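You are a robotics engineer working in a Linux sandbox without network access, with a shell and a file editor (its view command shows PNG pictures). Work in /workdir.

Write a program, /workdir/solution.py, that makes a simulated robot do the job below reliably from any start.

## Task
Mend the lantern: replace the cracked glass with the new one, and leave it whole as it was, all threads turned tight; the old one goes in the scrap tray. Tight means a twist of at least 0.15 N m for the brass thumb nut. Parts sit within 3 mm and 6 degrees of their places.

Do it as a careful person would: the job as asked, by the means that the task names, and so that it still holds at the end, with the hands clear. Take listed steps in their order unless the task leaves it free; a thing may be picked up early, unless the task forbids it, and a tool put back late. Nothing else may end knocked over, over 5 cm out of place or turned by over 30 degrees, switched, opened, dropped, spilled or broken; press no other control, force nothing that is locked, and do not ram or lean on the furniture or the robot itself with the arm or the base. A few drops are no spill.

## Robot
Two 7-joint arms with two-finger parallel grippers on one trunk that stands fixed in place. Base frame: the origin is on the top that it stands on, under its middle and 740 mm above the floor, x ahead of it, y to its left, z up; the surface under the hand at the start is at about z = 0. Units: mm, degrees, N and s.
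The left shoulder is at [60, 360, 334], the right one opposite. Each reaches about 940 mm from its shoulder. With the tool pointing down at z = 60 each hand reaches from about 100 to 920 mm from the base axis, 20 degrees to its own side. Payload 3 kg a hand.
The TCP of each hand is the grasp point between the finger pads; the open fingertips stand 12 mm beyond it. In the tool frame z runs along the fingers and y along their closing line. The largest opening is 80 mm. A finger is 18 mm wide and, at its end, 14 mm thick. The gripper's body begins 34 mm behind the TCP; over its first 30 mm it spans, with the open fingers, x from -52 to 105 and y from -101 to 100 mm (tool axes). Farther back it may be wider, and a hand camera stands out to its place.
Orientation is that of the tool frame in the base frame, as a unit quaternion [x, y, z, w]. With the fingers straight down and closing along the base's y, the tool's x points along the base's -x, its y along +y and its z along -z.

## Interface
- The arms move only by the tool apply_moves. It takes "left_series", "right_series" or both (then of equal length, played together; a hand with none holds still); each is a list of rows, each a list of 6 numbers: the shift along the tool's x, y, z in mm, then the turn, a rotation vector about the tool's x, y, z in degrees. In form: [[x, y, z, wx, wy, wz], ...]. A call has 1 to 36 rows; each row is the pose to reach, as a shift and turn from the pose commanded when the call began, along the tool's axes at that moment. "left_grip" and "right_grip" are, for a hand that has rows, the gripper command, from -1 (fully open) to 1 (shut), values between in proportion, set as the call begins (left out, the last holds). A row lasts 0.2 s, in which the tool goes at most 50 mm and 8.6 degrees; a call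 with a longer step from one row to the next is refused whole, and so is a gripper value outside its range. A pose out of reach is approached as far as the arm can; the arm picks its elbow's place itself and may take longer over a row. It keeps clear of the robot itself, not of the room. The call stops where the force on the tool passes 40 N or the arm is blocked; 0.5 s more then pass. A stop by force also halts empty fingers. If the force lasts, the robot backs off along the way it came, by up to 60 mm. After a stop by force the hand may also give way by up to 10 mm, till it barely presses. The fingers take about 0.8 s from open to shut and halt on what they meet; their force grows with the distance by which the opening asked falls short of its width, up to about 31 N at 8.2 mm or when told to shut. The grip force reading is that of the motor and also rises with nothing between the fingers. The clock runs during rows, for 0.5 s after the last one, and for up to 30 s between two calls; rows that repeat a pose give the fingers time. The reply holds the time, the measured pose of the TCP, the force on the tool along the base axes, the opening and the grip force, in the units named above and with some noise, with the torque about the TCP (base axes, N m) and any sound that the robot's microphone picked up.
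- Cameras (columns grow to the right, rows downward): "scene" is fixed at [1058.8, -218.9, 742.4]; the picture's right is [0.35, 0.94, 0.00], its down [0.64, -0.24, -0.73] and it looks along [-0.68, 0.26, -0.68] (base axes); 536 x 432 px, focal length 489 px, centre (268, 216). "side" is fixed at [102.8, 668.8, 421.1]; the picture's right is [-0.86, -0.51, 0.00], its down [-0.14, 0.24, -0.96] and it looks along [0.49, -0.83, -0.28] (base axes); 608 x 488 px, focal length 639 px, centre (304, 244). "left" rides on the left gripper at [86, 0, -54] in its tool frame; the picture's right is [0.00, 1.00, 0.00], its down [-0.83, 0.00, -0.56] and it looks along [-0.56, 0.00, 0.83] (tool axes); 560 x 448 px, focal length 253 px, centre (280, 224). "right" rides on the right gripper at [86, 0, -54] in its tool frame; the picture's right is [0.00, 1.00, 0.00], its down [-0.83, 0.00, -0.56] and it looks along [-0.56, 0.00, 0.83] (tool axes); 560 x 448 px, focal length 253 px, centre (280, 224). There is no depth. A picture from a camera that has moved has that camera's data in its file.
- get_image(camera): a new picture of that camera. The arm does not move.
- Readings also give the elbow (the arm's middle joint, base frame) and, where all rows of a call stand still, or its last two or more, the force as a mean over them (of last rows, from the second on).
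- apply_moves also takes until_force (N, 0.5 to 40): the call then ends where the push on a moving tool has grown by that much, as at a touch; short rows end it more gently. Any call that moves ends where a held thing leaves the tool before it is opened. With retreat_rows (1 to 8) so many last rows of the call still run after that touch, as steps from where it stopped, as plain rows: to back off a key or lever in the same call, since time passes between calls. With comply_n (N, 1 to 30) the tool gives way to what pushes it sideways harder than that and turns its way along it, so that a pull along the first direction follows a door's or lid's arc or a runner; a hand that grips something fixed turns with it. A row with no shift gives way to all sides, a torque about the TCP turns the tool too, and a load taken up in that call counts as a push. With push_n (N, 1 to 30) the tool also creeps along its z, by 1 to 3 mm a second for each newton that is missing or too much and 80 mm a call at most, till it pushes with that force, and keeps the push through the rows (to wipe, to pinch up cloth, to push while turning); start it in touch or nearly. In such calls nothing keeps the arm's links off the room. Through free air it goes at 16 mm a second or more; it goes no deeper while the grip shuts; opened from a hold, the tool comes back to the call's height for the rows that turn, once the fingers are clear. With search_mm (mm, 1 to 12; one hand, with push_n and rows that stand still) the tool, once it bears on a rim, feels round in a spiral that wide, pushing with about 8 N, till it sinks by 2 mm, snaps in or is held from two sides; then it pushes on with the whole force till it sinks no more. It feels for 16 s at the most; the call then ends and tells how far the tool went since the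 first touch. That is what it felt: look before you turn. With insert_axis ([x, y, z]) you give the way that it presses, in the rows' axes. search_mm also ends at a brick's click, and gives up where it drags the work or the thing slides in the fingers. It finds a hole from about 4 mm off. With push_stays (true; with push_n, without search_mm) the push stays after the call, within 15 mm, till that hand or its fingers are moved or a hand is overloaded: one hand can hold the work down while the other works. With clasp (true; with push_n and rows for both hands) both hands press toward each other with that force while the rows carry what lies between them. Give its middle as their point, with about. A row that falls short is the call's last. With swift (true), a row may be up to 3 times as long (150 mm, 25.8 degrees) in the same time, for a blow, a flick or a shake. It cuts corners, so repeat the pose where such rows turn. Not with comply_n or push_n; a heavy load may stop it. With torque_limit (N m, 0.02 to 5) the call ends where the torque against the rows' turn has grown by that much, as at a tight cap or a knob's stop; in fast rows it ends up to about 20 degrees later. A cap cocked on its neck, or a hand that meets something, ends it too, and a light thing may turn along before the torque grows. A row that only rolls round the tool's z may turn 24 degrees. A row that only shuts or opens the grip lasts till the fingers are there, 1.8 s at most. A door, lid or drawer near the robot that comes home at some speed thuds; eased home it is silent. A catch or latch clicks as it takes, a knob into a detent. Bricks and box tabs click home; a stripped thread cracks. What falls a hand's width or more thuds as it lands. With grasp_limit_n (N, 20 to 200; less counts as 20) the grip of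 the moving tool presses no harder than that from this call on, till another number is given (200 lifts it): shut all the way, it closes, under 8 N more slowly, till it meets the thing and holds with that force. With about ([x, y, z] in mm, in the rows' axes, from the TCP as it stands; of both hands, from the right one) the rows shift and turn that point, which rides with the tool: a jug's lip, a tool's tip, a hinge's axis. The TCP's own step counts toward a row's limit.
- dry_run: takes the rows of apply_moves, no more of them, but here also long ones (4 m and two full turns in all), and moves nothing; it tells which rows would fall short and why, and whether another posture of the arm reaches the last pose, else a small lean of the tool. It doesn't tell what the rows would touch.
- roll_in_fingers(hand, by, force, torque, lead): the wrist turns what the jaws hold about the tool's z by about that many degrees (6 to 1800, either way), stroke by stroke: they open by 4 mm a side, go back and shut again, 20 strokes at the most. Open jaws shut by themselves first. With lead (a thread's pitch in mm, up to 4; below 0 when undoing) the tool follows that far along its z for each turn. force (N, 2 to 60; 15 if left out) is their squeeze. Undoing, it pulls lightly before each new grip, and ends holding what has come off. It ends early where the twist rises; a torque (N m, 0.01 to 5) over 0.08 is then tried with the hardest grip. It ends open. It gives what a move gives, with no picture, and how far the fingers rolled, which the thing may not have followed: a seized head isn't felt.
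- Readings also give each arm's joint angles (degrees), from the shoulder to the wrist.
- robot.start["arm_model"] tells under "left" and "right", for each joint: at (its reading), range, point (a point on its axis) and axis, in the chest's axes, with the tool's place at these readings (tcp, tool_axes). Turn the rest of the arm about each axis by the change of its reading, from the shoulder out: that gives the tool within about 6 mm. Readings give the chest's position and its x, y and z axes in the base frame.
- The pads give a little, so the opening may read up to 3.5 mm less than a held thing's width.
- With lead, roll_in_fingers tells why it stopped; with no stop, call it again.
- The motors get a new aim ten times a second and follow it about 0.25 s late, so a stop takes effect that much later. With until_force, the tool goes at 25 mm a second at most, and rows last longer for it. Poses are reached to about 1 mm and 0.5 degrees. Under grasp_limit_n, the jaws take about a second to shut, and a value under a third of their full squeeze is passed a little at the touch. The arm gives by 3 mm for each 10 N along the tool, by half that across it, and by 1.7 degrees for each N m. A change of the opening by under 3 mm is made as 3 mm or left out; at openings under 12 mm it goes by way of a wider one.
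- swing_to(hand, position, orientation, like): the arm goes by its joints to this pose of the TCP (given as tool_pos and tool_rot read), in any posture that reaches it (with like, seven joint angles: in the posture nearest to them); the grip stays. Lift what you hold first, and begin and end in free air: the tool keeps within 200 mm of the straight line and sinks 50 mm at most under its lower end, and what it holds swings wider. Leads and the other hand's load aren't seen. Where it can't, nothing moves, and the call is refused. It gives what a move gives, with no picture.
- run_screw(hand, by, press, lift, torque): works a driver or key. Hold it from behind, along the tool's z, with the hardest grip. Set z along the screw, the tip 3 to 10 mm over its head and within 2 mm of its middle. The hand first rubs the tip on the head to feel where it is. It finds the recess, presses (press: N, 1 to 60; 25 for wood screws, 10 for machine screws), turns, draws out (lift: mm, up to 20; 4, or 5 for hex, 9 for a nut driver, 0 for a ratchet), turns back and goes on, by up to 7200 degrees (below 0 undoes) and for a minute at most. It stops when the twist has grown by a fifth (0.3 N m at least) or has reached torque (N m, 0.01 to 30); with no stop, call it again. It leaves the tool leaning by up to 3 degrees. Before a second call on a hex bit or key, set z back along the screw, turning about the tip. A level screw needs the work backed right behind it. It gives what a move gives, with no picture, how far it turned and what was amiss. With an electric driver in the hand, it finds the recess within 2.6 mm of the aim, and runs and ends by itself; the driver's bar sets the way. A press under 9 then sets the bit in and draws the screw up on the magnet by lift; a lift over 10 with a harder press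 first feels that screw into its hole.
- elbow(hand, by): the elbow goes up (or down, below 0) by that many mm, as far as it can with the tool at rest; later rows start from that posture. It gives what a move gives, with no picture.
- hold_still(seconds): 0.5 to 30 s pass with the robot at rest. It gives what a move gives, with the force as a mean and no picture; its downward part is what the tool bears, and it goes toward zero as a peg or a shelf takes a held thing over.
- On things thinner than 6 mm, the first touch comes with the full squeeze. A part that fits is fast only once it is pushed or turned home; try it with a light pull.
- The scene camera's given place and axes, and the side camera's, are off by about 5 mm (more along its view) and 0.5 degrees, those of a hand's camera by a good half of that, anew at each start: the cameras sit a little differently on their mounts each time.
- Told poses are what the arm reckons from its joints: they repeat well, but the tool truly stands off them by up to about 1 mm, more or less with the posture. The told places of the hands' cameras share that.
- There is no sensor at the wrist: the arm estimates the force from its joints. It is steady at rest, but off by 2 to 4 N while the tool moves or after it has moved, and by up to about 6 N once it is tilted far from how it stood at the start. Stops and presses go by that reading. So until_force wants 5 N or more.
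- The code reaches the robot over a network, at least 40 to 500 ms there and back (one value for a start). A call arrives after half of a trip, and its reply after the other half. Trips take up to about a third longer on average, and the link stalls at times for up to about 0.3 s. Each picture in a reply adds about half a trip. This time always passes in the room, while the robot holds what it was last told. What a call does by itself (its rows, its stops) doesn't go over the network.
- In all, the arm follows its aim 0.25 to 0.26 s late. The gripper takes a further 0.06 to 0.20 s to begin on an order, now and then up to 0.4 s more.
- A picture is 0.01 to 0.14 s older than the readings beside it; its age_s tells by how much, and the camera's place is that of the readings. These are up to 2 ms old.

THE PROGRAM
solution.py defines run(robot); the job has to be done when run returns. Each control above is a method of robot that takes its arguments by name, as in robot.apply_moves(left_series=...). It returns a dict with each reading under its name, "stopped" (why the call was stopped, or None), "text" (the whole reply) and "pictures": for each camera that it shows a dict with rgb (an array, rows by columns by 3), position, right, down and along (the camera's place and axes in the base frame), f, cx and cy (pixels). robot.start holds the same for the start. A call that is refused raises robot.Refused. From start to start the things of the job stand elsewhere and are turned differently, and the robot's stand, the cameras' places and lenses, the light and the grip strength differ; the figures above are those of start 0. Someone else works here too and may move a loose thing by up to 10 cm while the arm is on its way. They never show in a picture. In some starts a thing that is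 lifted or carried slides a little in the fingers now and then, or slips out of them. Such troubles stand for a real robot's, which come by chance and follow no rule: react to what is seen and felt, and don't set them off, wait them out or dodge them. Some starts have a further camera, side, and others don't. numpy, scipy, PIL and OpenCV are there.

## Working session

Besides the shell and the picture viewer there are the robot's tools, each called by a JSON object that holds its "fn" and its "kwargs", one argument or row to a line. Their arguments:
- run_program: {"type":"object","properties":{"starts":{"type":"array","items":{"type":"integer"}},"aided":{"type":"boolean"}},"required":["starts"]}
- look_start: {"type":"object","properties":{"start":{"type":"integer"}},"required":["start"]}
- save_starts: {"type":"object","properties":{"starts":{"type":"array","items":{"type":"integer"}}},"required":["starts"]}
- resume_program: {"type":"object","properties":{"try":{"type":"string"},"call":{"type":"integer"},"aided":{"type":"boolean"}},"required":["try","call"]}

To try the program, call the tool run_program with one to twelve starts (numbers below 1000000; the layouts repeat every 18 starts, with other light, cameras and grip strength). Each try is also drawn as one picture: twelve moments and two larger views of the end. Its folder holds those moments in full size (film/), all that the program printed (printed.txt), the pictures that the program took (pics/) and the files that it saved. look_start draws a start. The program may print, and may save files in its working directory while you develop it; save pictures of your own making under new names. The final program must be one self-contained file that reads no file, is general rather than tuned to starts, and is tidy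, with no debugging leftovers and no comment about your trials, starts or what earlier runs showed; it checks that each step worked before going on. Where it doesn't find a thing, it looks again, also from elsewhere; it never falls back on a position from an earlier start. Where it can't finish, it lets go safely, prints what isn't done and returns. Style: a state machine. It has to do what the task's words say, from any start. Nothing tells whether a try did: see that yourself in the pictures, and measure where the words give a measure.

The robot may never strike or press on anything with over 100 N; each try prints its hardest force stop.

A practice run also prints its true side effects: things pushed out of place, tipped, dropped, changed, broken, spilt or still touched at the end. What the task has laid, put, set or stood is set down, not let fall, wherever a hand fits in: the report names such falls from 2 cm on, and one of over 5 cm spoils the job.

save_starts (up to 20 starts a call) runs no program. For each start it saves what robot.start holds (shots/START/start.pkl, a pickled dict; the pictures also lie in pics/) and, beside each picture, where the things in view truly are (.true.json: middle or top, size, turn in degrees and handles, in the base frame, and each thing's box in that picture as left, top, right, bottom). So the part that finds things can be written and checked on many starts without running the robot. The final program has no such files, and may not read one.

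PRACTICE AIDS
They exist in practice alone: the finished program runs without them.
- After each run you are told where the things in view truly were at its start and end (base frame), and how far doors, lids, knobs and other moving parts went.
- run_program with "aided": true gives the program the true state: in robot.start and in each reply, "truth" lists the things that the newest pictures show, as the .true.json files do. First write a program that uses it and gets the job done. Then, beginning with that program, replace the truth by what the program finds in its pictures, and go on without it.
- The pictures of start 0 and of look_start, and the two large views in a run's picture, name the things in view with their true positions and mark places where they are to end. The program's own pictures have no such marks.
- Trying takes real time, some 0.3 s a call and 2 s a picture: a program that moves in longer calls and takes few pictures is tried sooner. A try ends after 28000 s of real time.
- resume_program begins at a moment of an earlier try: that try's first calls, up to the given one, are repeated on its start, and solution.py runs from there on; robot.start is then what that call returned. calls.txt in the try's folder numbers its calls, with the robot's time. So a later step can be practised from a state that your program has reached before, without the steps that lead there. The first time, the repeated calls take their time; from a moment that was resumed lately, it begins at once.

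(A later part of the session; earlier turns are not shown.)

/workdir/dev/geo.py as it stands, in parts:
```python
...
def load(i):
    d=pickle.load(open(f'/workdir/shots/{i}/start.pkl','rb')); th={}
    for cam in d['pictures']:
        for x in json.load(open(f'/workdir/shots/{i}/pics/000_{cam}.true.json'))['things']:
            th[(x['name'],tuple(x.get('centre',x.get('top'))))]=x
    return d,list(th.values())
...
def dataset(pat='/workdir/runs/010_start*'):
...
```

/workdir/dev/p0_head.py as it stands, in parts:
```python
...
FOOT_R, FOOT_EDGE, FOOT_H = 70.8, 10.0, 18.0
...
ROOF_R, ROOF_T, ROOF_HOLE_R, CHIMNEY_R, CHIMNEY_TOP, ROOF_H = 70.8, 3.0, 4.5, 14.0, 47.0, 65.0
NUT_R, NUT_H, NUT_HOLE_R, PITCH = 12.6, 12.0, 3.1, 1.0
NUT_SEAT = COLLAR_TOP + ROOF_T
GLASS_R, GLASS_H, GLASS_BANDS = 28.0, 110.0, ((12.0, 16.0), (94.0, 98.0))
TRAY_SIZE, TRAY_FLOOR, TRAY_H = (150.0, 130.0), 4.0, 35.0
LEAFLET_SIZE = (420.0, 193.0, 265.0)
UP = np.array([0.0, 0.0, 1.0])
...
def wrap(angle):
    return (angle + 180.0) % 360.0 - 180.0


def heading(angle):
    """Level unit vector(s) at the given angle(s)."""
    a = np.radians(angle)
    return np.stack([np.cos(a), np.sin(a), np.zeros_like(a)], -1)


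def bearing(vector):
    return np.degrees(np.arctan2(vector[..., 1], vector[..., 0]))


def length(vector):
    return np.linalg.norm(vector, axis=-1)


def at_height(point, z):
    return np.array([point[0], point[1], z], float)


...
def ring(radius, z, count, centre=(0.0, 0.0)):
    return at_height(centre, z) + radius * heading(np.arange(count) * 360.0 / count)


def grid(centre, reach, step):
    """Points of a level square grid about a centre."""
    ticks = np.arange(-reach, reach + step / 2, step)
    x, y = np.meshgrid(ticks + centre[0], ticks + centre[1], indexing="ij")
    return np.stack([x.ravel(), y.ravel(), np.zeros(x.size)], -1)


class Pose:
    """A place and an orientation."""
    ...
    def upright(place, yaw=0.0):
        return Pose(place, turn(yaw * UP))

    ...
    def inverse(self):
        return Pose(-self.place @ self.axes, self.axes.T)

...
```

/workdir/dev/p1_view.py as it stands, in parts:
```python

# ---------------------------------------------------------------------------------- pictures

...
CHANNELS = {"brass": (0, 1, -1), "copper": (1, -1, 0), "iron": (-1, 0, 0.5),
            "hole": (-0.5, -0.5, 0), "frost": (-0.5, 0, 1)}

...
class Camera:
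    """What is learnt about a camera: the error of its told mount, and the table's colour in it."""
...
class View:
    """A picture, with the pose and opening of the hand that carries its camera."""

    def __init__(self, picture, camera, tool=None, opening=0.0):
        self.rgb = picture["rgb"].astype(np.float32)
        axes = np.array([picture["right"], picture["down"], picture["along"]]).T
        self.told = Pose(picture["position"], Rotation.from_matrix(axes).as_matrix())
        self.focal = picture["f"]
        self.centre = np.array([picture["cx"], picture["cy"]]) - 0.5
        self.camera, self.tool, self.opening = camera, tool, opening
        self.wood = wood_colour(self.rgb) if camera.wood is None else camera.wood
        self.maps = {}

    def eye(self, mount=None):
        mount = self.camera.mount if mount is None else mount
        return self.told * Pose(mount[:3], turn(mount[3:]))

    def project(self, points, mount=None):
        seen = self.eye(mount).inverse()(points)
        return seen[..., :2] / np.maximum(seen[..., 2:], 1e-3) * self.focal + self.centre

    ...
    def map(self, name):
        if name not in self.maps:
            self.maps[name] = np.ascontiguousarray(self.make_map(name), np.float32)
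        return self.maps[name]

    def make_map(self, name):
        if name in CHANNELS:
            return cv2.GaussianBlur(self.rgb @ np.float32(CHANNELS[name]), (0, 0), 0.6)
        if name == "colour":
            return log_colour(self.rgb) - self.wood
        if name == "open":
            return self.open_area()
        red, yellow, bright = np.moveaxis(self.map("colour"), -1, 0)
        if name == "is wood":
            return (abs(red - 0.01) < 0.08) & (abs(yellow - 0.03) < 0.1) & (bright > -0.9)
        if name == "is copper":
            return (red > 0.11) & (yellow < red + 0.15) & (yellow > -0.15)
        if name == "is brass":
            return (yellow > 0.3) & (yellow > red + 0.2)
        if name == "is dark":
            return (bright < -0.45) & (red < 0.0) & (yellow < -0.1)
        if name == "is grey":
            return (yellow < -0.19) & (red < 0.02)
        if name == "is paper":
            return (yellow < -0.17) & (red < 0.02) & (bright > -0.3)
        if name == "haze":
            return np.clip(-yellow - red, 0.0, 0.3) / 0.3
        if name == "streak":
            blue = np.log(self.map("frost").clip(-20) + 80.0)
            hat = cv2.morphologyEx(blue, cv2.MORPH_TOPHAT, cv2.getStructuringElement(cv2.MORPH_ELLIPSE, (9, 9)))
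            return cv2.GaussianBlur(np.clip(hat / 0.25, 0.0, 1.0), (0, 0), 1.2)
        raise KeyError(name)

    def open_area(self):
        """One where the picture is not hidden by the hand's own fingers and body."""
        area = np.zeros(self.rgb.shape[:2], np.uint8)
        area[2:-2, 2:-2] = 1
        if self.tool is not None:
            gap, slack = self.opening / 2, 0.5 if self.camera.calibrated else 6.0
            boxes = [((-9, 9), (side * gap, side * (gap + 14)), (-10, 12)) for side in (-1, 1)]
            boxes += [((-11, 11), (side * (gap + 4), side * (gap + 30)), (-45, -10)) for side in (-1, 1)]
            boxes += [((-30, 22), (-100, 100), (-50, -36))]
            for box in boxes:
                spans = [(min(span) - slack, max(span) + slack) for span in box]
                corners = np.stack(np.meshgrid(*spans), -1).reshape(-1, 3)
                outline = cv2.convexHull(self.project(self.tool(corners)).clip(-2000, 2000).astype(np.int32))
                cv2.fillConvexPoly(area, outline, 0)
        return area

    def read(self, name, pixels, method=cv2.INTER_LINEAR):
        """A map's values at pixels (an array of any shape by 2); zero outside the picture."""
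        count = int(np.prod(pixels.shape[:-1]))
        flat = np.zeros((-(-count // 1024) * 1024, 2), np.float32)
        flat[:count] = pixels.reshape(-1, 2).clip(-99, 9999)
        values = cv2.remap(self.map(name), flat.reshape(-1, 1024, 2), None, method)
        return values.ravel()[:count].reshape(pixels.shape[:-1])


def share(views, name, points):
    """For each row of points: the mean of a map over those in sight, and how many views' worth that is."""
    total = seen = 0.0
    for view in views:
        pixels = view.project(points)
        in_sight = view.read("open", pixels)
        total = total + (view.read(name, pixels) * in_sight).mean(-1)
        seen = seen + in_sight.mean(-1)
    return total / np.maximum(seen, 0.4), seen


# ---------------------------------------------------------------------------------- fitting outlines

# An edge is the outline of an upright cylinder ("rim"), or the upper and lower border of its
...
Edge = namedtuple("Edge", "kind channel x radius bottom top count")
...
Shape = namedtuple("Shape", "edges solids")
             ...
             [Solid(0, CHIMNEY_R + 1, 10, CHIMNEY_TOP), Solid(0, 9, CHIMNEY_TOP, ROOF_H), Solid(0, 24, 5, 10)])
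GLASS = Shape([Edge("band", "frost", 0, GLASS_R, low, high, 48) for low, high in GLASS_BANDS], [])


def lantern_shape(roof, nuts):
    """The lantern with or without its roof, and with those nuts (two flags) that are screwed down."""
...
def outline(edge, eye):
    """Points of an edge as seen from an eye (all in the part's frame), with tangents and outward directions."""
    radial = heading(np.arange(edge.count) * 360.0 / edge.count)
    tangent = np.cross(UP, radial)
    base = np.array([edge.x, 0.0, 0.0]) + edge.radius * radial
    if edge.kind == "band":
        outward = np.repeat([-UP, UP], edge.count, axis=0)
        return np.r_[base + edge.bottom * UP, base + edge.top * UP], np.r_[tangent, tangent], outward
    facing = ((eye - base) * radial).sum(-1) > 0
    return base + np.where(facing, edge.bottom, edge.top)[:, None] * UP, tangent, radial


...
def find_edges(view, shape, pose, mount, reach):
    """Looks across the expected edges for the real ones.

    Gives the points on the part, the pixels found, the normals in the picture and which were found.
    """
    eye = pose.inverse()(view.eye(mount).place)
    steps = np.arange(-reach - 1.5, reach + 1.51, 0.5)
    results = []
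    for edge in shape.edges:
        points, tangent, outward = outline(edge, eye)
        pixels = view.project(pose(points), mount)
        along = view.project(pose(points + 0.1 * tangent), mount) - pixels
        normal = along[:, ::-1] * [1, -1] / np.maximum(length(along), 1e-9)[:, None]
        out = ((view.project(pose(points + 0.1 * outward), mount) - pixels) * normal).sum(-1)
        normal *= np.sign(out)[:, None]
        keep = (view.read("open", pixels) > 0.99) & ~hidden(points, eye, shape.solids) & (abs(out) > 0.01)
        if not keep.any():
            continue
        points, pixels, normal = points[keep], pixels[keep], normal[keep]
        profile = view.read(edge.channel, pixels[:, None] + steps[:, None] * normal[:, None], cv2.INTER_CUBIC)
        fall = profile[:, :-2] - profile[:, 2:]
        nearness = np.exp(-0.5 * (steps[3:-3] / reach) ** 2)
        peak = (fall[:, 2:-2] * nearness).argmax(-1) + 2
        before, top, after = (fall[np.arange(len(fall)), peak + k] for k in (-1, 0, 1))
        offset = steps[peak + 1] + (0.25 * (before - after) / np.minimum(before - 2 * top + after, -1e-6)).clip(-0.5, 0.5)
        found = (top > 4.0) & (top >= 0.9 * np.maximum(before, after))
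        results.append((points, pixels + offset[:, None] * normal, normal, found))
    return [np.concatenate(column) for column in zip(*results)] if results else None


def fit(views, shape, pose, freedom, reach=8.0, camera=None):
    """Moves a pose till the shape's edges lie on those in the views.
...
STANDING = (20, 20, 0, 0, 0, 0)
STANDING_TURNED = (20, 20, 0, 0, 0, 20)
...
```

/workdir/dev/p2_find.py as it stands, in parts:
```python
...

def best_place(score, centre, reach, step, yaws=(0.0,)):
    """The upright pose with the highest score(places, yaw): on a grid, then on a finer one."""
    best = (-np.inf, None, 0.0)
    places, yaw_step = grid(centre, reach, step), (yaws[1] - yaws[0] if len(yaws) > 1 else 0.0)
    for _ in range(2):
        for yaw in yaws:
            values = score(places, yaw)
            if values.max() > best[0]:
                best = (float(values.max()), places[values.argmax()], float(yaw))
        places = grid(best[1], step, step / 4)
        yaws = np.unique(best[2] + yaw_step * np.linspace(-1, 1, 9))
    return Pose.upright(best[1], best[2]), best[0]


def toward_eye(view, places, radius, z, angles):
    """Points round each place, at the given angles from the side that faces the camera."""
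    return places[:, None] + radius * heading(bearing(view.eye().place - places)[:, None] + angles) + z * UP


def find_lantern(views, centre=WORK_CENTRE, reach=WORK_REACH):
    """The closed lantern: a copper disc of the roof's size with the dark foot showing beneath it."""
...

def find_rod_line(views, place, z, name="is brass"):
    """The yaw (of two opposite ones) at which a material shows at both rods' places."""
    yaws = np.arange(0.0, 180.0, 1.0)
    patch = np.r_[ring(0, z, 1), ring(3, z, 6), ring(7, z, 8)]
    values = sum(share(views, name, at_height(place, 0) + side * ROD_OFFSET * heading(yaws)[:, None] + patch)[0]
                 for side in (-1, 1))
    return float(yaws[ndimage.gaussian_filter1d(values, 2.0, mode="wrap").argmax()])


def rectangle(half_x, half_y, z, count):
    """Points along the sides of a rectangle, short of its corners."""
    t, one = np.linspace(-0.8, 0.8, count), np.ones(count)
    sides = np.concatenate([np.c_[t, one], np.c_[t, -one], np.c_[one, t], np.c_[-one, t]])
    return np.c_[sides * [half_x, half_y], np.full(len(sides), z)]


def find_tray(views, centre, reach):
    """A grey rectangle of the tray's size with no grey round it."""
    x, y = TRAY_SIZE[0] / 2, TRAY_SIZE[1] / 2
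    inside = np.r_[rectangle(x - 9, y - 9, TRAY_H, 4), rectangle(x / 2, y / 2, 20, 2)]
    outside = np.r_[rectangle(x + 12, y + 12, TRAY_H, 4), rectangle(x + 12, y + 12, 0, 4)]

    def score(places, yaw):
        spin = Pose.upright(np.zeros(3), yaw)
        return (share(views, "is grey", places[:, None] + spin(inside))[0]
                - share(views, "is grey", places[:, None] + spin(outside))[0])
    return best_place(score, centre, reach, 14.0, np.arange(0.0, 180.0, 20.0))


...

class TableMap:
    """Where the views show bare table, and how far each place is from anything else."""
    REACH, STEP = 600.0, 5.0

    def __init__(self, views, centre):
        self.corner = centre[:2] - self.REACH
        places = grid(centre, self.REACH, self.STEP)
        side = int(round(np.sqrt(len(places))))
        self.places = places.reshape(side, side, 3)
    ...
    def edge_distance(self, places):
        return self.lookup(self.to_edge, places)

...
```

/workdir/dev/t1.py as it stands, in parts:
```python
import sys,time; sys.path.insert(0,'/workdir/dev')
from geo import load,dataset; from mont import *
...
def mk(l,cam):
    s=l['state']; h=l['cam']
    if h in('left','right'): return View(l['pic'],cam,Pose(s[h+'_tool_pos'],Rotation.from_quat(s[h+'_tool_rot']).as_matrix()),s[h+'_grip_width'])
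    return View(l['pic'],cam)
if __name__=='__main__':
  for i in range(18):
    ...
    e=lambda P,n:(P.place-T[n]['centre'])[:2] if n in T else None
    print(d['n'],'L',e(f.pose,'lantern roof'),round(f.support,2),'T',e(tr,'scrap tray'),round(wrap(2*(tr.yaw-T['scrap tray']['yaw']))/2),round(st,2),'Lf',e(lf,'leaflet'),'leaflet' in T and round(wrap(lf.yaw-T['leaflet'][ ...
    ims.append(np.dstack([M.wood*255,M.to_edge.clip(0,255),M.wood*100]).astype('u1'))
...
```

View /workdir/v/a.png

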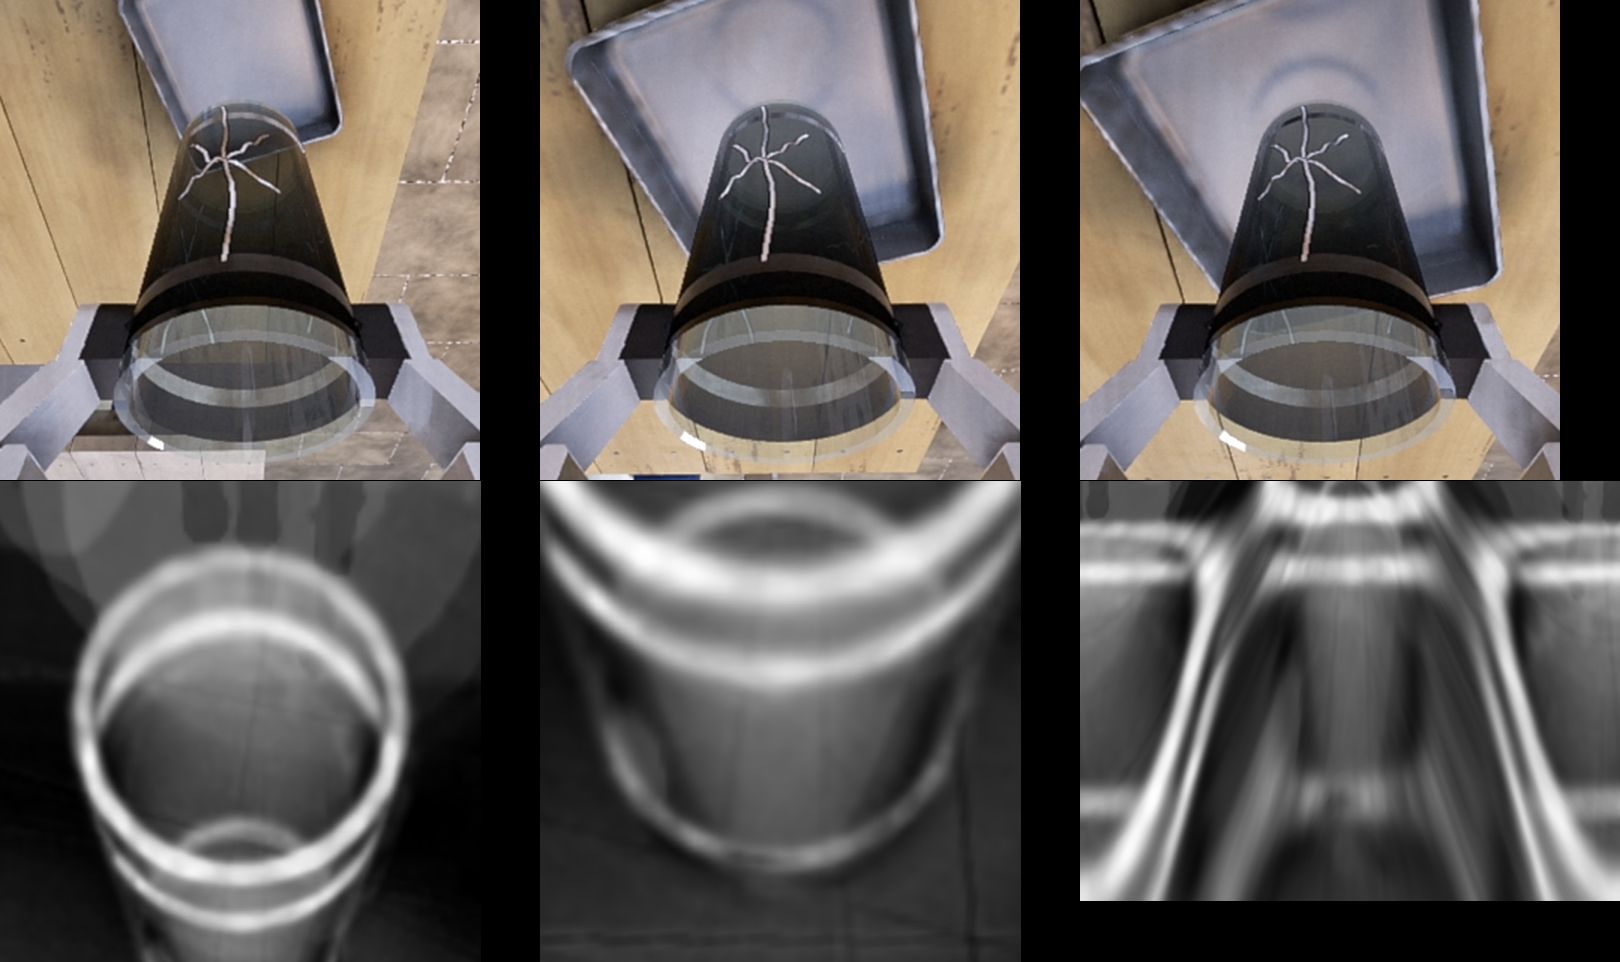

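```bash
cd /workdir/dev; python3 - <<'E'
import re
p=open('p0_head.py').read()
p=p.replace("GLASS_R, GLASS_H, GLASS_BANDS = 28.0, 110.0, ((12.0, 16.0), (94.0, 98.0))","GLASS_R, GLASS_BORE_R, GLASS_H, GLASS_BANDS = 27.8, 24.0, 110.0, ((12.5, 17.5), (92.5, 97.5))")
open('p0_head.py','w').write(p)
p=open('p1_view.py').read()
p=p.replace('''            "hole": (-0.5, -0.5, 0), "frost": (-0.5, 0, 1)}''','''            "dark": (-0.5, -0.5, 0), "frost": (-0.5, 0, 1)}''').replace('"hole"','"dark"')
p=p.replace('''        if name == "haze":
            return np.clip(-yellow - red, 0.0, 0.3) / 0.3
''','''        if name == "haze":
            return -100.0 * (yellow + red)
        if name == "clear":
            return -self.map("haze")
''')
p=p.replace('''GLASS = Shape([Edge("band", "frost", 0, GLASS_R, low, high, 48) for low, high in GLASS_BANDS], [])
''','''NEW_GLASS = Shape([Edge("band", "haze", 0, GLASS_R, low, high, 36) for low, high in GLASS_BANDS]
                  + [Edge("rim", "haze", 0, GLASS_R, GLASS_H, GLASS_H, 48),
                     Edge("rim", "clear", 0, GLASS_BORE_R, GLASS_H, GLASS_H, 48),
                     Edge("wall", "haze", 0, GLASS_R, 5, 90, 24)], [])
OLD_GLASS = Shape([Edge("wall", "dark", 0, GLASS_R, 20, 95, 48), Edge("near", "dark", 0, GLASS_R, 0, 0, 24),
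                   Edge("rim", "haze", 0, GLASS_R, GLASS_H, GLASS_H, 48)], [])
''')
p=p.replace('''    facing = ((eye - base) * radial).sum(-1) > 0
    return''','''    if edge.kind == "wall":
        to_eye = at_height(eye, 0) - [edge.x, 0.0, 0.0]
        graze = np.degrees(np.arccos(min(edge.radius / length(to_eye), 1.0)))
        radial = heading(bearing(to_eye) + graze * np.resize([1, -1], edge.count))
        heights = np.linspace(edge.bottom, edge.top, edge.count)[:, None] * UP
        return [edge.x, 0.0, 0.0] + edge.radius * radial + heights, np.tile(UP, (edge.count, 1)), radial
    facing = ((eye - base) * radial).sum(-1) > 0
    if edge.kind == "near":
        return (base + edge.bottom * UP)[facing], tangent[facing], radial[facing]
    return''')
p=p.replace('''        points, tangent, outward = outline(edge, eye)
''','''        points, tangent, outward = outline(edge, eye)
        if not len(points):
            continue
''')
open('p1_view.py','w').write(p)
p=open('p2_find.py').read()
a=p.index('def best_place'); b=p.index('def toward_eye')
p=p[:a]+'''def best_place(score, centre, reach, step, yaws=(0.0,), allowed=None):
    """The allowed upright pose with the highest score(places, yaw): on a grid, then on a finer one."""
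    best = (0.0, at_height(centre, 0), 0.0)
    places, yaw_step = grid(centre, reach, step), (yaws[1] - yaws[0] if len(yaws) > 1 else 0.0)
    for _ in range(2):
        places = places[allowed(places)] if allowed else places
        for yaw in yaws if len(places) else ():
            values = score(places, yaw)
            if values.max() > best[0]:
                best = (float(values.max()), places[values.argmax()], float(yaw))
        places = grid(best[1], step, step / 4)
        yaws = np.unique(best[2] + yaw_step * np.linspace(-1, 1, 9))
    return Pose.upright(best[1], best[2]), best[0]


'''+p[b:]
a=p.index('def find_tray'); b=p.index('class TableMap')
p=p[:a]+'''def find_tray(views, centre, reach, allowed):
    """A grey rectangle of the tray's size with the table round it."""
    x, y = TRAY_SIZE[0] / 2, TRAY_SIZE[1] / 2
    inside = np.r_[rectangle(x - 9, y - 9, TRAY_H, 4), rectangle(x / 2, y / 2, 20, 2)]
    outside = np.r_[rectangle(x + 12, y + 12, TRAY_H, 4), rectangle(x + 12, y + 12, 0, 4)]

    def score(places, yaw):
        spin = Pose.upright(np.zeros(3), yaw)
        grey, seen = share(views, "is grey", places[:, None] + spin(inside))
        return grey * share(views, "is wood", places[:, None] + spin(outside))[0] * seen.clip(0, 1)
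    return best_place(score, centre, reach, 14.0, np.arange(0.0, 180.0, 20.0), allowed)


def find_leaflet(views, lantern):
    """The leaning sheet, by its white border and the table before it.  It faces along its own -y."""
    width, depth, height = LEAFLET_SIZE

    def face(across, up):
        across, up = np.broadcast_arrays(across, up)
        return np.stack([across * width / 2, (up - 0.5) * depth, up * height], -1)

    along, rising = np.linspace(-0.9, 0.9, 8), np.linspace(0.1, 0.9, 5)
    inside = np.r_[face(along, 0.05), face(-0.93, rising), face(0.93, rising), face(along[::2], 0.5)]
    before = face(along, 0.0) - [0, 14, 0]
    beside = np.r_[face(-1.08, rising), face(1.08, rising)]

    def score(places, yaw):
        spin = Pose.upright(np.zeros(3), yaw)
        fronts = [view for view in views if (view.eye().place - lantern.place) @ spin([0, -height, depth]) > 0]
        faces_lantern = (lantern.place - places) @ spin.axes[:, 1] < -depth / 2 - FOOT_R
        values = np.zeros(len(places))
        if fronts and faces_lantern.any():
            chosen = places[faces_lantern, None]
            white, seen = share(fronts, "is paper", chosen + spin(inside))
            values[faces_lantern] = ((white - 0.6 * share(fronts, "is paper", chosen + spin(beside))[0]).clip(0)
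                                     * share(fronts, "is wood", chosen + spin(before))[0] * seen.clip(0, 1))
        return values
    return best_place(score, lantern.place, 420.0, 16.0, np.arange(0.0, 360.0, 8.0))


def find_new_glass(views, centre, reach, allowed):
    """Upright: thin pale rings, one over the other, with the table round them."""
    rings = [(GLASS_R, np.mean(band)) for band in GLASS_BANDS] + [(GLASS_R - 2, GLASS_H)]
    on = np.concatenate([ring(radius, z, 14) for radius, z in rings])
    beside = np.concatenate([ring(radius + 10, z, 14) for radius, z in rings])
    around = np.r_[ring(GLASS_R + 16, 0, 8), ring(GLASS_R + 16, GLASS_H, 8)]

    def score(places, _):
        streak, seen = share(views, "streak", places[:, None] + on)
        wood = share(views, "is wood", places[:, None] + around)[0]
        return (streak - share(views, "streak", places[:, None] + beside)[0]) * (wood / 0.6).clip(0, 1) * seen.clip(0, 1)
    return best_place(score, centre, reach, 4.0, allowed=allowed)


def find_old_glass(views, centre, reach, allowed):
    """Upright: a dark column of the glass's size."""
    def score(places, _):
        total = 0.0
        for view in views:
            def wall(radius, angles):
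                return np.concatenate([toward_eye(view, places, radius, z, angles) for z in (6, 30, 60, 90)], 1)
            total = total + (share([view], "is smoky", wall(GLASS_R - 4, np.array([-75, -30, 30, 75])))[0]
                             - share([view], "is smoky", wall(GLASS_R + 8, np.array([-75, 75])))[0]).clip(0)
        return total / len(views)
    return best_place(score, centre, reach, 4.0, allowed=allowed)


def find_disc(views, name, radius, z, centre, reach, allowed):
    """A level disc of one material, with none of it close round it."""
    inside, outside = ring(0.7 * radius, z, 12), ring(1.1 * radius + 7, z, 12)

    def score(places, _):
        within, seen = share(views, name, places[:, None] + inside)
        return (within - share(views, name, places[:, None] + outside)[0]) * seen.clip(0, 1)
    return best_place(score, centre, reach, radius / 4 if radius < 30 else 8.0, allowed=allowed)


def find_nut(views, centre, reach, allowed):
    return find_disc(views, "is brass", NUT_R, NUT_H, centre, reach, allowed)


def find_roof(views, centre, reach, allowed):
    pose, score = find_disc(views, "is copper", ROOF_R, ROOF_T, centre, reach, allowed)
    return Pose.upright(pose.place, find_rod_line(views, pose.place, ROOF_T, "not copper", 3.0)), score


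'''+p[b:]
p=p.replace('''def find_rod_line(views, place, z, name="is brass"):''','''def find_rod_line(views, place, z, name="is brass", size=7.0):''').replace("ring(3, z, 6), ring(7, z, 8)","ring(size / 2, z, 6), ring(size, z, 8)")
open('p2_find.py','w').write(p)
p=open('p1_view.py').read()
p=p.replace('''        if name == "is brass":''','''        if name == "not copper":
            return 1.0 - self.map("is copper")
        if name == "is smoky":
            return (bright < -0.5) & (red < 0.03)
        if name == "is brass":''')
open('p1_view.py','w').write(p)
E
cat > t2.py <<'E'
import sys; sys.path.insert(0,'/workdir/dev')
from t1 import *
for d in dataset():
    cam=Camera(); T=d['T']; t0=time.time()
    S=[mk(l,cam) for l in d['L'] if l['tag']=='survey' and l['cam']!='scene']; cam.wood=S[0].wood
    sc=[View(d['start']['scene'],Camera())]
    p,s=find_lantern(S); yaw=find_rod_line(S,p.place,143)
    V=[mk(l,cam) for l in d['L'] if l['tag']=='lantern']
    f=fit(V+S,lantern_shape(True,(1,1)),Pose.upright(p.place,yaw),STANDING_TURNED,10,cam)
    M=TableMap(S+sc,p.place)
    tr,st=find_tray(S+sc,p.place,450,lambda P:(M.edge_distance(P)>30)&(length(P-p.place)>125)); lf,sl=find_leaflet(S+sc,p)
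    g,sg=find_new_glass(S,p.place,450,lambda P:(M.edge_distance(P)>10)&(length(P-p.place)>95))
    G=[mk(l,cam) for l in d['L'] if l['tag']=='glass']; fg=fit(G[1:2],NEW_GLASS,g,STANDING,4)
    e=lambda P,n:(P.place-T[n]['centre'])[:2] if n in T else None
    print(d['n'],'T',e(tr,'scrap tray'),round(wrap(2*(tr.yaw-T['scrap tray']['yaw']))/2),round(st,2),'Lf',e(lf,'leaflet'),'leaflet' in T and round(wrap(lf.yaw-T['leaflet']['yaw'])),round(sl,2),'G',e(g,'glass'),round(sg,2),e(fg.pose,'glass'),round(fg.support,2),round(time.time()-t0,1))
E
python3 t2.py; python3 -c "
import pickle;d=pickle.load(open('/workdir/shots/3/start.pkl','rb'));print(d['arm_model']['right']);print({k:v for k,v in d.items() if 'chest' in k})"
```

```text
19 T [-462.5  523.5] -3 0.7 Lf [-174.  178.] 0 0.64 G [1. 0.] 0.19 [ 0.3 -0.5] 0.45 1.7
20 T [-2.  -2.5] -1 0.67 Lf [ 5.5 -3. ] -1 0.57 G [1.5 0. ] 0.19 [ 0.3 -0.3] 0.47 1.6
21 T [4. 5.] 0 0.64 Lf [2.5 8. ] 1 0.65 G [0.5 1. ] 0.15 [ 0.4 -0.3] 0.44 1.4
22 T [7. 2.] -2 0.54 Lf [ 2. 12.] 0 0.58 G [0. 0.] 0.23 [ 0.  -0.2] 0.48 1.7
23 T [-426.5  502. ] -65 0.53 Lf [2.  3.5] -1 0.66 G [ 0.  -0.5] 0.17 [-1.1 -1. ] 0.46 1.4
25 T [-349.  -507.5] 15 0.57 Lf [102.5  67.5] -1 0.51 G [-0.5  0.5] 0.19 [-0.5  0.5] 0.0 1.6
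27 T [-580.  585.] -60 0.72 Lf [2.5 3. ] 1 0.6 G [ 0.5 -1. ] 0.24 [-0.1 -1.2] 0.43 1.5
29 T [-2.5 -0.5] -1 0.6 Lf [-0.5 10. ] -1 0.76 G [0.5 0. ] 0.26 [ 0.2 -0.5] 0.43 1.6
31 T [-0.5  7. ] -1 0.68 Lf [0.  6.5] 1 0.65 G [ 0.  -0.5] 0.27 [-0.9 -0.3] 0.39 1.5
32 T [-573.   437.5] -28 0.69 Lf [2.5 4.5] 0 0.58 G [-1.5  0.5] 0.3 [-1.2  0.7] 0.4 1.6
34 T [-548.  537.] 21 0.69 Lf [-3.  5.] 0 0.62 G [-2. -2.] 0.32 [-1.3 -1.1] 0.45 1.6
35 T [-390.  491.] -74 0.54 Lf [-311.   585.5] -108 0.69 G [1.  0.5] 0.2 [0.1 0.3] 0.41 1.5
{'at': [4.36, -17.1, 4.48, 139.25, 1.6, 57.79, 7.81], 'range': [[-164.0, 164.0], [-99.0, 99.0], [-164.0, 164.0], [6.0, 174.0], [-164.0, 164.0], [-33.0, 179.0], [-209.0, 119.0]], 'point': [[60.0, -360.0, 0.0], [60.0, -360.0, 0.0], [-32.7, -367.1, 302.1], [45.2, -354.7, 326.2], [410.4, -302.3, 191.5], [410.4, -302.3, 191.5], [497.6, -290.3, 84.5]], 'axis': [[0.0, 0.0, 1.0], [-0.0761, 0.9971, 0.0], [-0.2932, -0.0224, 0.9558], [-0.1503, 0.9884, -0.023], [0.8384, 0.1151, -0.5327], [-0.1356, 0.9908, 0.0007], [0.0002, 0.0007, -1.0]], 'slides': [False, False, False, False, False, False, False], 'tcp': [497.6, -290.2, -15.5], 'tool_axes': [[-1.0, 0.0003, -0.0002], [0.0003, 1.0, 0.0007], [0.0002, 0.0007, -1.0]]}
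{'chest position': [-0.0, 0.1, 334.0], 'chest axes': [[1.0, 0.0, 0.0], [0.0, 1.0, 0.0], [0.0, 0.0, 1.0]]}
```

```bash
cd /workdir/dev; python3 - <<'E'
p=open('p1_view.py').read()
p=p.replace('''    """A picture, with the pose and opening of the hand that carries its camera."""

    def __init__(self, picture, camera, tool=None, opening=0.0):''','''    """A picture, with the robot's limbs (two ends and a radius each), and the hand that carries its camera."""

    def __init__(self, picture, camera, limbs=(), tool=None, opening=0.0):''')
p=p.replace("self.camera, self.tool, self.opening = camera, tool, opening","self.camera, self.limbs, self.tool, self.opening = camera, limbs, tool, opening")
a=p.index('    def open_area'); b=p.index('    def read(')
p=p[:a]+'''    def open_area(self):
        """One where the picture is not hidden by the robot."""
        ball = np.r_[ring(1.0, 0.0, 8), ring(0.7, 0.7, 6), ring(0.7, -0.7, 6)]
        bodies = [(np.linspace(start, end, 4)[:, None] + radius * ball).reshape(-1, 3) for start, end, radius in self.limbs]
        if self.tool is not None:
            gap, slack = self.opening / 2, 0.5 if self.camera.calibrated else 6.0
            boxes = [((-9, 9), (side * gap, side * (gap + 14)), (-10, 12)) for side in (-1, 1)]
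            boxes += [((-11, 11), (side * (gap + 4), side * (gap + 30)), (-45, -10)) for side in (-1, 1)]
            boxes += [((-30, 22), (-100, 100), (-50, -36))]
            for box in boxes:
                spans = [(min(span) - slack, max(span) + slack) for span in box]
                bodies.append(self.tool(np.stack(np.meshgrid(*spans), -1).reshape(-1, 3)))
        area = np.zeros(self.rgb.shape[:2], np.uint8)
        area[2:-2, 2:-2] = 1
        for points in bodies:
            points = points[self.eye().inverse()(points)[:, 2] > 10.0]
            if len(points):
                cv2.fillConvexPoly(area, cv2.convexHull(self.project(points).astype(np.int32)), 0)
        return area

'''+p[b:]
open('p1_view.py','w').write(p)
p=open('t1.py').read()
a=p.index('def mk'); b=p.index("if __name__")
p=p[:a]+'''def limbs(s,own=None):
    out=[((0,0,0),(0,0,700),45)]
    for h,y in(('left',360),('right',-360)):
        sh=np.array([60,y,334.]); T=Pose(s[h+'_tool_pos'],Rotation.from_quat(s[h+'_tool_rot']).as_matrix()); w=T([0,0,-207])
        out+=[(at_height(sh,40)-[30,0,0],at_height(sh,40),95),(at_height(sh,100),sh,80)]
        if h!=own: out+=[(sh,s[h+'_elbow'],80),(s[h+'_elbow'],w,70),(w,T([0,0,-60]),90)]
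    return out
def mk(l,cam):
    s=l['state']; h=l['cam']
    if h in('left','right'): return View(l['pic'],cam,limbs(s,h),Pose(s[h+'_tool_pos'],Rotation.from_quat(s[h+'_tool_rot']).as_matrix()),s[h+'_grip_width'])
    return View(l['pic'],cam,limbs(s))
'''
open('t1.py','w').write(p)
p=open('t2.py').read()
p=p.replace("sc=[View(d['start']['scene'],Camera())]","sc=[View(d['start']['scene'],Camera(),limbs(load(d['n']%18)[0]))]")
p=p.replace("for d in dataset():","ims=[]\nfor d in dataset():")+"    if d['n'] in(19,25,35): ims+=[(v.rgb*(0.4+0.6*v.map('open')[...,None])).astype('u1') for v in S+sc]\nmont(ims,'/workdir/v/a.png',4,.6)\n"
open('t2.py','w').write(p)
E
python3 t2.py
```

```text
19 T [-4.  2.] 2 0.47 Lf [-174.  178.] 0 0.7 G [1. 0.] 0.19 [ 0.3 -0.5] 0.45 1.8
20 T [-2.  -2.5] -1 0.67 Lf [5.5 1. ] 1 0.61 G [1.5 0. ] 0.19 [ 0.3 -0.3] 0.47 1.7
21 T [4. 5.] 0 0.64 Lf [2.5 8. ] 1 0.65 G [0.5 1. ] 0.15 [ 0.4 -0.3] 0.44 1.1
22 T [7. 2.] -2 0.54 Lf [ 2. 12.] 0 0.6 G [0. 0.] 0.23 [ 0.  -0.2] 0.48 1.4
23 T [-461.5  470.5] 45 0.53 Lf [ 6.  -0.5] 1 0.69 G [ 0.  -0.5] 0.17 [-1.1 -1. ] 0.46 1.2
25 T [11.5 14. ] -40 0.44 Lf [-5.5  7.5] 1 0.76 G [-0.5  0.5] 0.19 [-0.5  0.5] 0.0 1.4
27 T [-9.5  0.5] 0 0.68 Lf [2.5 3. ] 1 0.6 G [ 0.5 -1. ] 0.24 [-0.1 -1.2] 0.43 1.4
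29 T [-2.5 -0.5] -1 0.6 Lf [-0.5 10. ] 1 0.74 G [0.5 0. ] 0.26 [ 0.2 -0.5] 0.43 1.4
31 T [-0.5  7. ] -1 0.68 Lf [0.  6.5] -1 0.67 G [ 0.  -0.5] 0.27 [-0.9 -0.3] 0.39 1.2
32 T [-2.5 -3.5] 2 0.6 Lf [2.5 4.5] 0 0.57 G [-1.5  0.5] 0.3 [-1.2  0.7] 0.4 1.3
34 T [-2. -2.] 1 0.66 Lf [-3.  5.] 0 0.6 G [-2. -2.] 0.32 [-1.3 -1.1] 0.45 1.3
35 T [-5.  1.] -4 0.52 Lf [5.  5.5] 0 0.49 G [1.  0.5] 0.2 [0.1 0.3] 0.41 1.6
```

View /workdir/v/a.png

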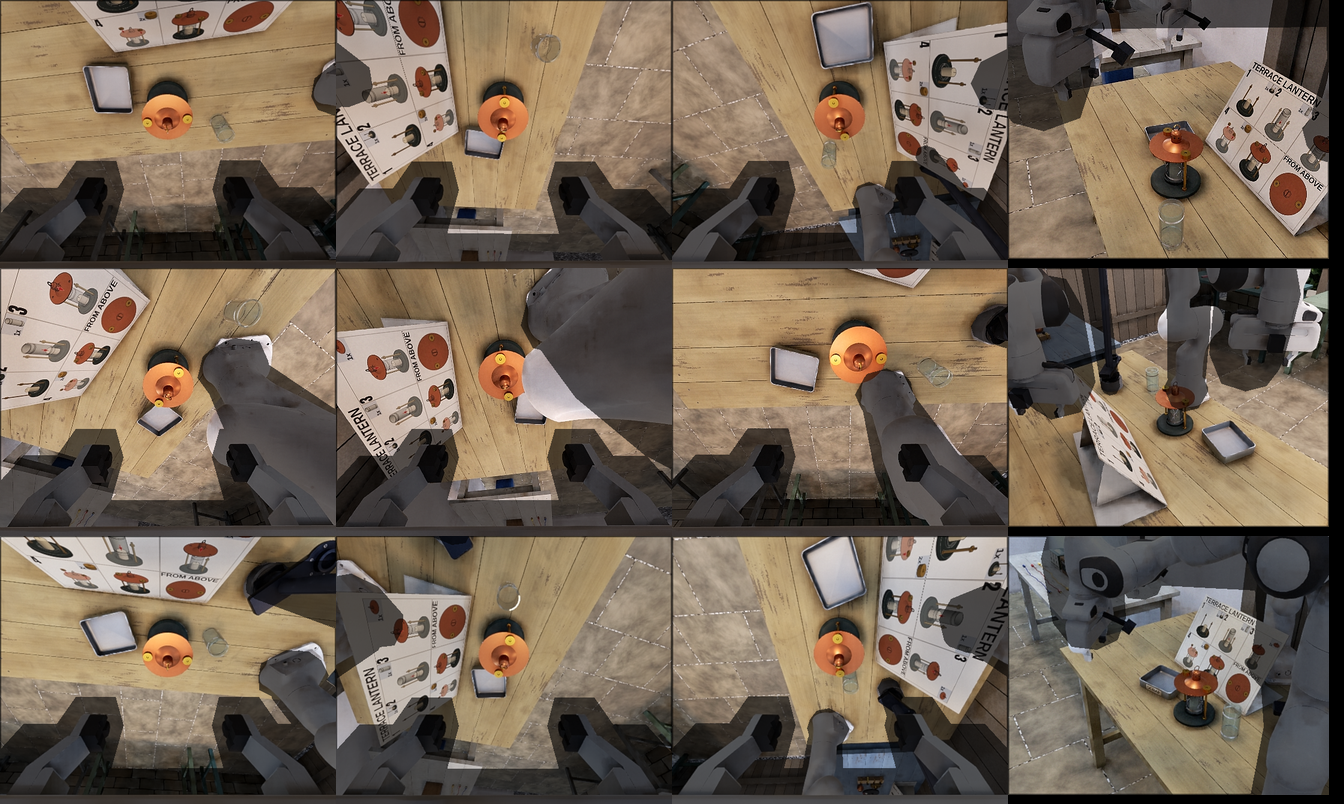

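```bash
cd /workdir/dev; cat > /tmp/a.py <<'E'
import sys; sys.path.insert(0,'/workdir/dev')
from t1 import *
for d in dataset():
    if d['n'] in (19,):
        print({(t['name'],tuple(t['centre']),t['yaw'],tuple(t['size'])) for l in d['L'] for t in l['state']['truth'] if 'leaf' in t['name']}, d['T']['leaflet'])
        print({t['name'] for l in d['L'] for t in l['state']['truth']})
E
python3 /tmp/a.py; sed -i 's/(length(P-p.place)>125))/(length(P-p.place)>125)\&(length(P-[60,360,0])>170)\&(length(P-[60,-360,0])>170)\&(length(P)>110))/' t2.py; python3 t2.py | cut -c1-40
```

```text
{('leaflet', (218.0, -174.0, 133.0), 136.0, (420.0, 193.0, 265.0))} {'name': 'leaflet', 'centre': [218.0, -174.0, 133.0], 'size': [420.0, 193.0, 265.0], 'yaw': 136.0, 'tilt': 0, 'foot_top_z': [0.0, 265.0]}
{'glass', 'lantern scrap', 'lantern roof', 'scrap tray', 'leaflet', 'lantern foot', 'cracked glass', 'brass thumb nut'}
19 T [-4.  2.] 2 0.47 Lf [-174.  178.] 0
20 T [-2.  -2.5] -1 0.67 Lf [5.5 1. ] 1 
21 T [4. 5.] 0 0.64 Lf [2.5 8. ] 1 0.65 
22 T [7. 2.] -2 0.54 Lf [ 2. 12.] 0 0.6 
23 T [ 4. -2.] 0 0.55 Lf [ 6.  -0.5] 1 0
25 T [11.5 14. ] -40 0.44 Lf [-5.5  7.5]
27 T [-9.5  0.5] 0 0.68 Lf [2.5 3. ] 1 0
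29 T [-2.5 -0.5] -1 0.6 Lf [-0.5 10. ] 1
31 T [-0.5  7. ] -1 0.68 Lf [0.  6.5] -1
32 T [-2.5 -3.5] 2 0.6 Lf [2.5 4.5] 0 0.
34 T [-2. -2.] 1 0.66 Lf [-3.  5.] 0 0.6
35 T [-5.  1.] -4 0.52 Lf [5.  5.5] 0 0.
```

```bash
cd /workdir/dev; python3 - <<'E'
p=open('p1_view.py').read()
a=p.index('def share'); b=p.index('# ------',a)
p=p[:a]+'''def share(views, name, points):
    """For each row of points: the mean of a map over those in sight, and what part of them is in sight."""
    total = sightings = 0.0
    for view in views:
        pixels = view.project(points)
        in_sight = view.read("open", pixels)
        total = total + view.read(name, pixels) * in_sight
        sightings = sightings + in_sight
    seen = np.minimum(sightings, 1.0).mean(-1)
    return (total / np.maximum(sightings, 1.0)).mean(-1) / np.maximum(seen, 0.4), seen


'''+p[b:]
open('p1_view.py','w').write(p)
p=open('p2_find.py').read()
p=p.replace("seen.clip(0, 1)","seen")
open('p2_find.py','w').write(p)
E
python3 t2.py
```

```text
19 T [-4.  2.] 2 0.47 Lf [14. -2.] 0 0.6 G [1. 0.] 0.19 [ 0.3 -0.5] 0.45 1.6
20 T [-2.  -2.5] -1 0.68 Lf [5.5 1. ] -1 0.59 G [1.5 0. ] 0.19 [ 0.3 -0.3] 0.47 1.5
21 T [4. 5.] 0 0.64 Lf [2.5 8. ] 1 0.57 G [0.5 1. ] 0.15 [ 0.4 -0.3] 0.44 1.5
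22 T [7. 2.] -2 0.55 Lf [6. 4.] 0 0.58 G [0. 0.] 0.23 [ 0.  -0.2] 0.48 1.5
23 T [ 4. -2.] 0 0.56 Lf [ 6.  -0.5] 1 0.68 G [ 0.  -0.5] 0.17 [-1.1 -1. ] 0.46 1.3
25 T [11.5 14. ] -40 0.44 Lf [-5.5  7.5] 1 0.7 G [-0.5  0.5] 0.2 [-0.5  0.5] 0.0 1.5
27 T [-9.5  0.5] 0 0.68 Lf [-1.5  7. ] 1 0.59 G [ 0.5 -1. ] 0.23 [-0.1 -1.2] 0.43 1.4
29 T [-2.5 -0.5] -1 0.61 Lf [-0.5 10. ] -1 0.75 G [0.5 0. ] 0.26 [ 0.2 -0.5] 0.43 1.4
31 T [-0.5  7. ] -1 0.68 Lf [-4.  14.5] -1 0.57 G [ 0.  -0.5] 0.27 [-0.9 -0.3] 0.39 1.4
32 T [-2.5 -3.5] 2 0.6 Lf [2.5 4.5] 0 0.53 G [-1.5  0.5] 0.3 [-1.2  0.7] 0.4 1.3
34 T [-2. -2.] 1 0.66 Lf [ 9. -3.] 0 0.5 G [-2. -2.] 0.32 [-1.3 -1.1] 0.45 1.3
35 T [-5.  1.] -4 0.52 Lf [13.  -6.5] 0 0.46 G [1.  0.5] 0.2 [0.1 0.3] 0.41 1.2
```

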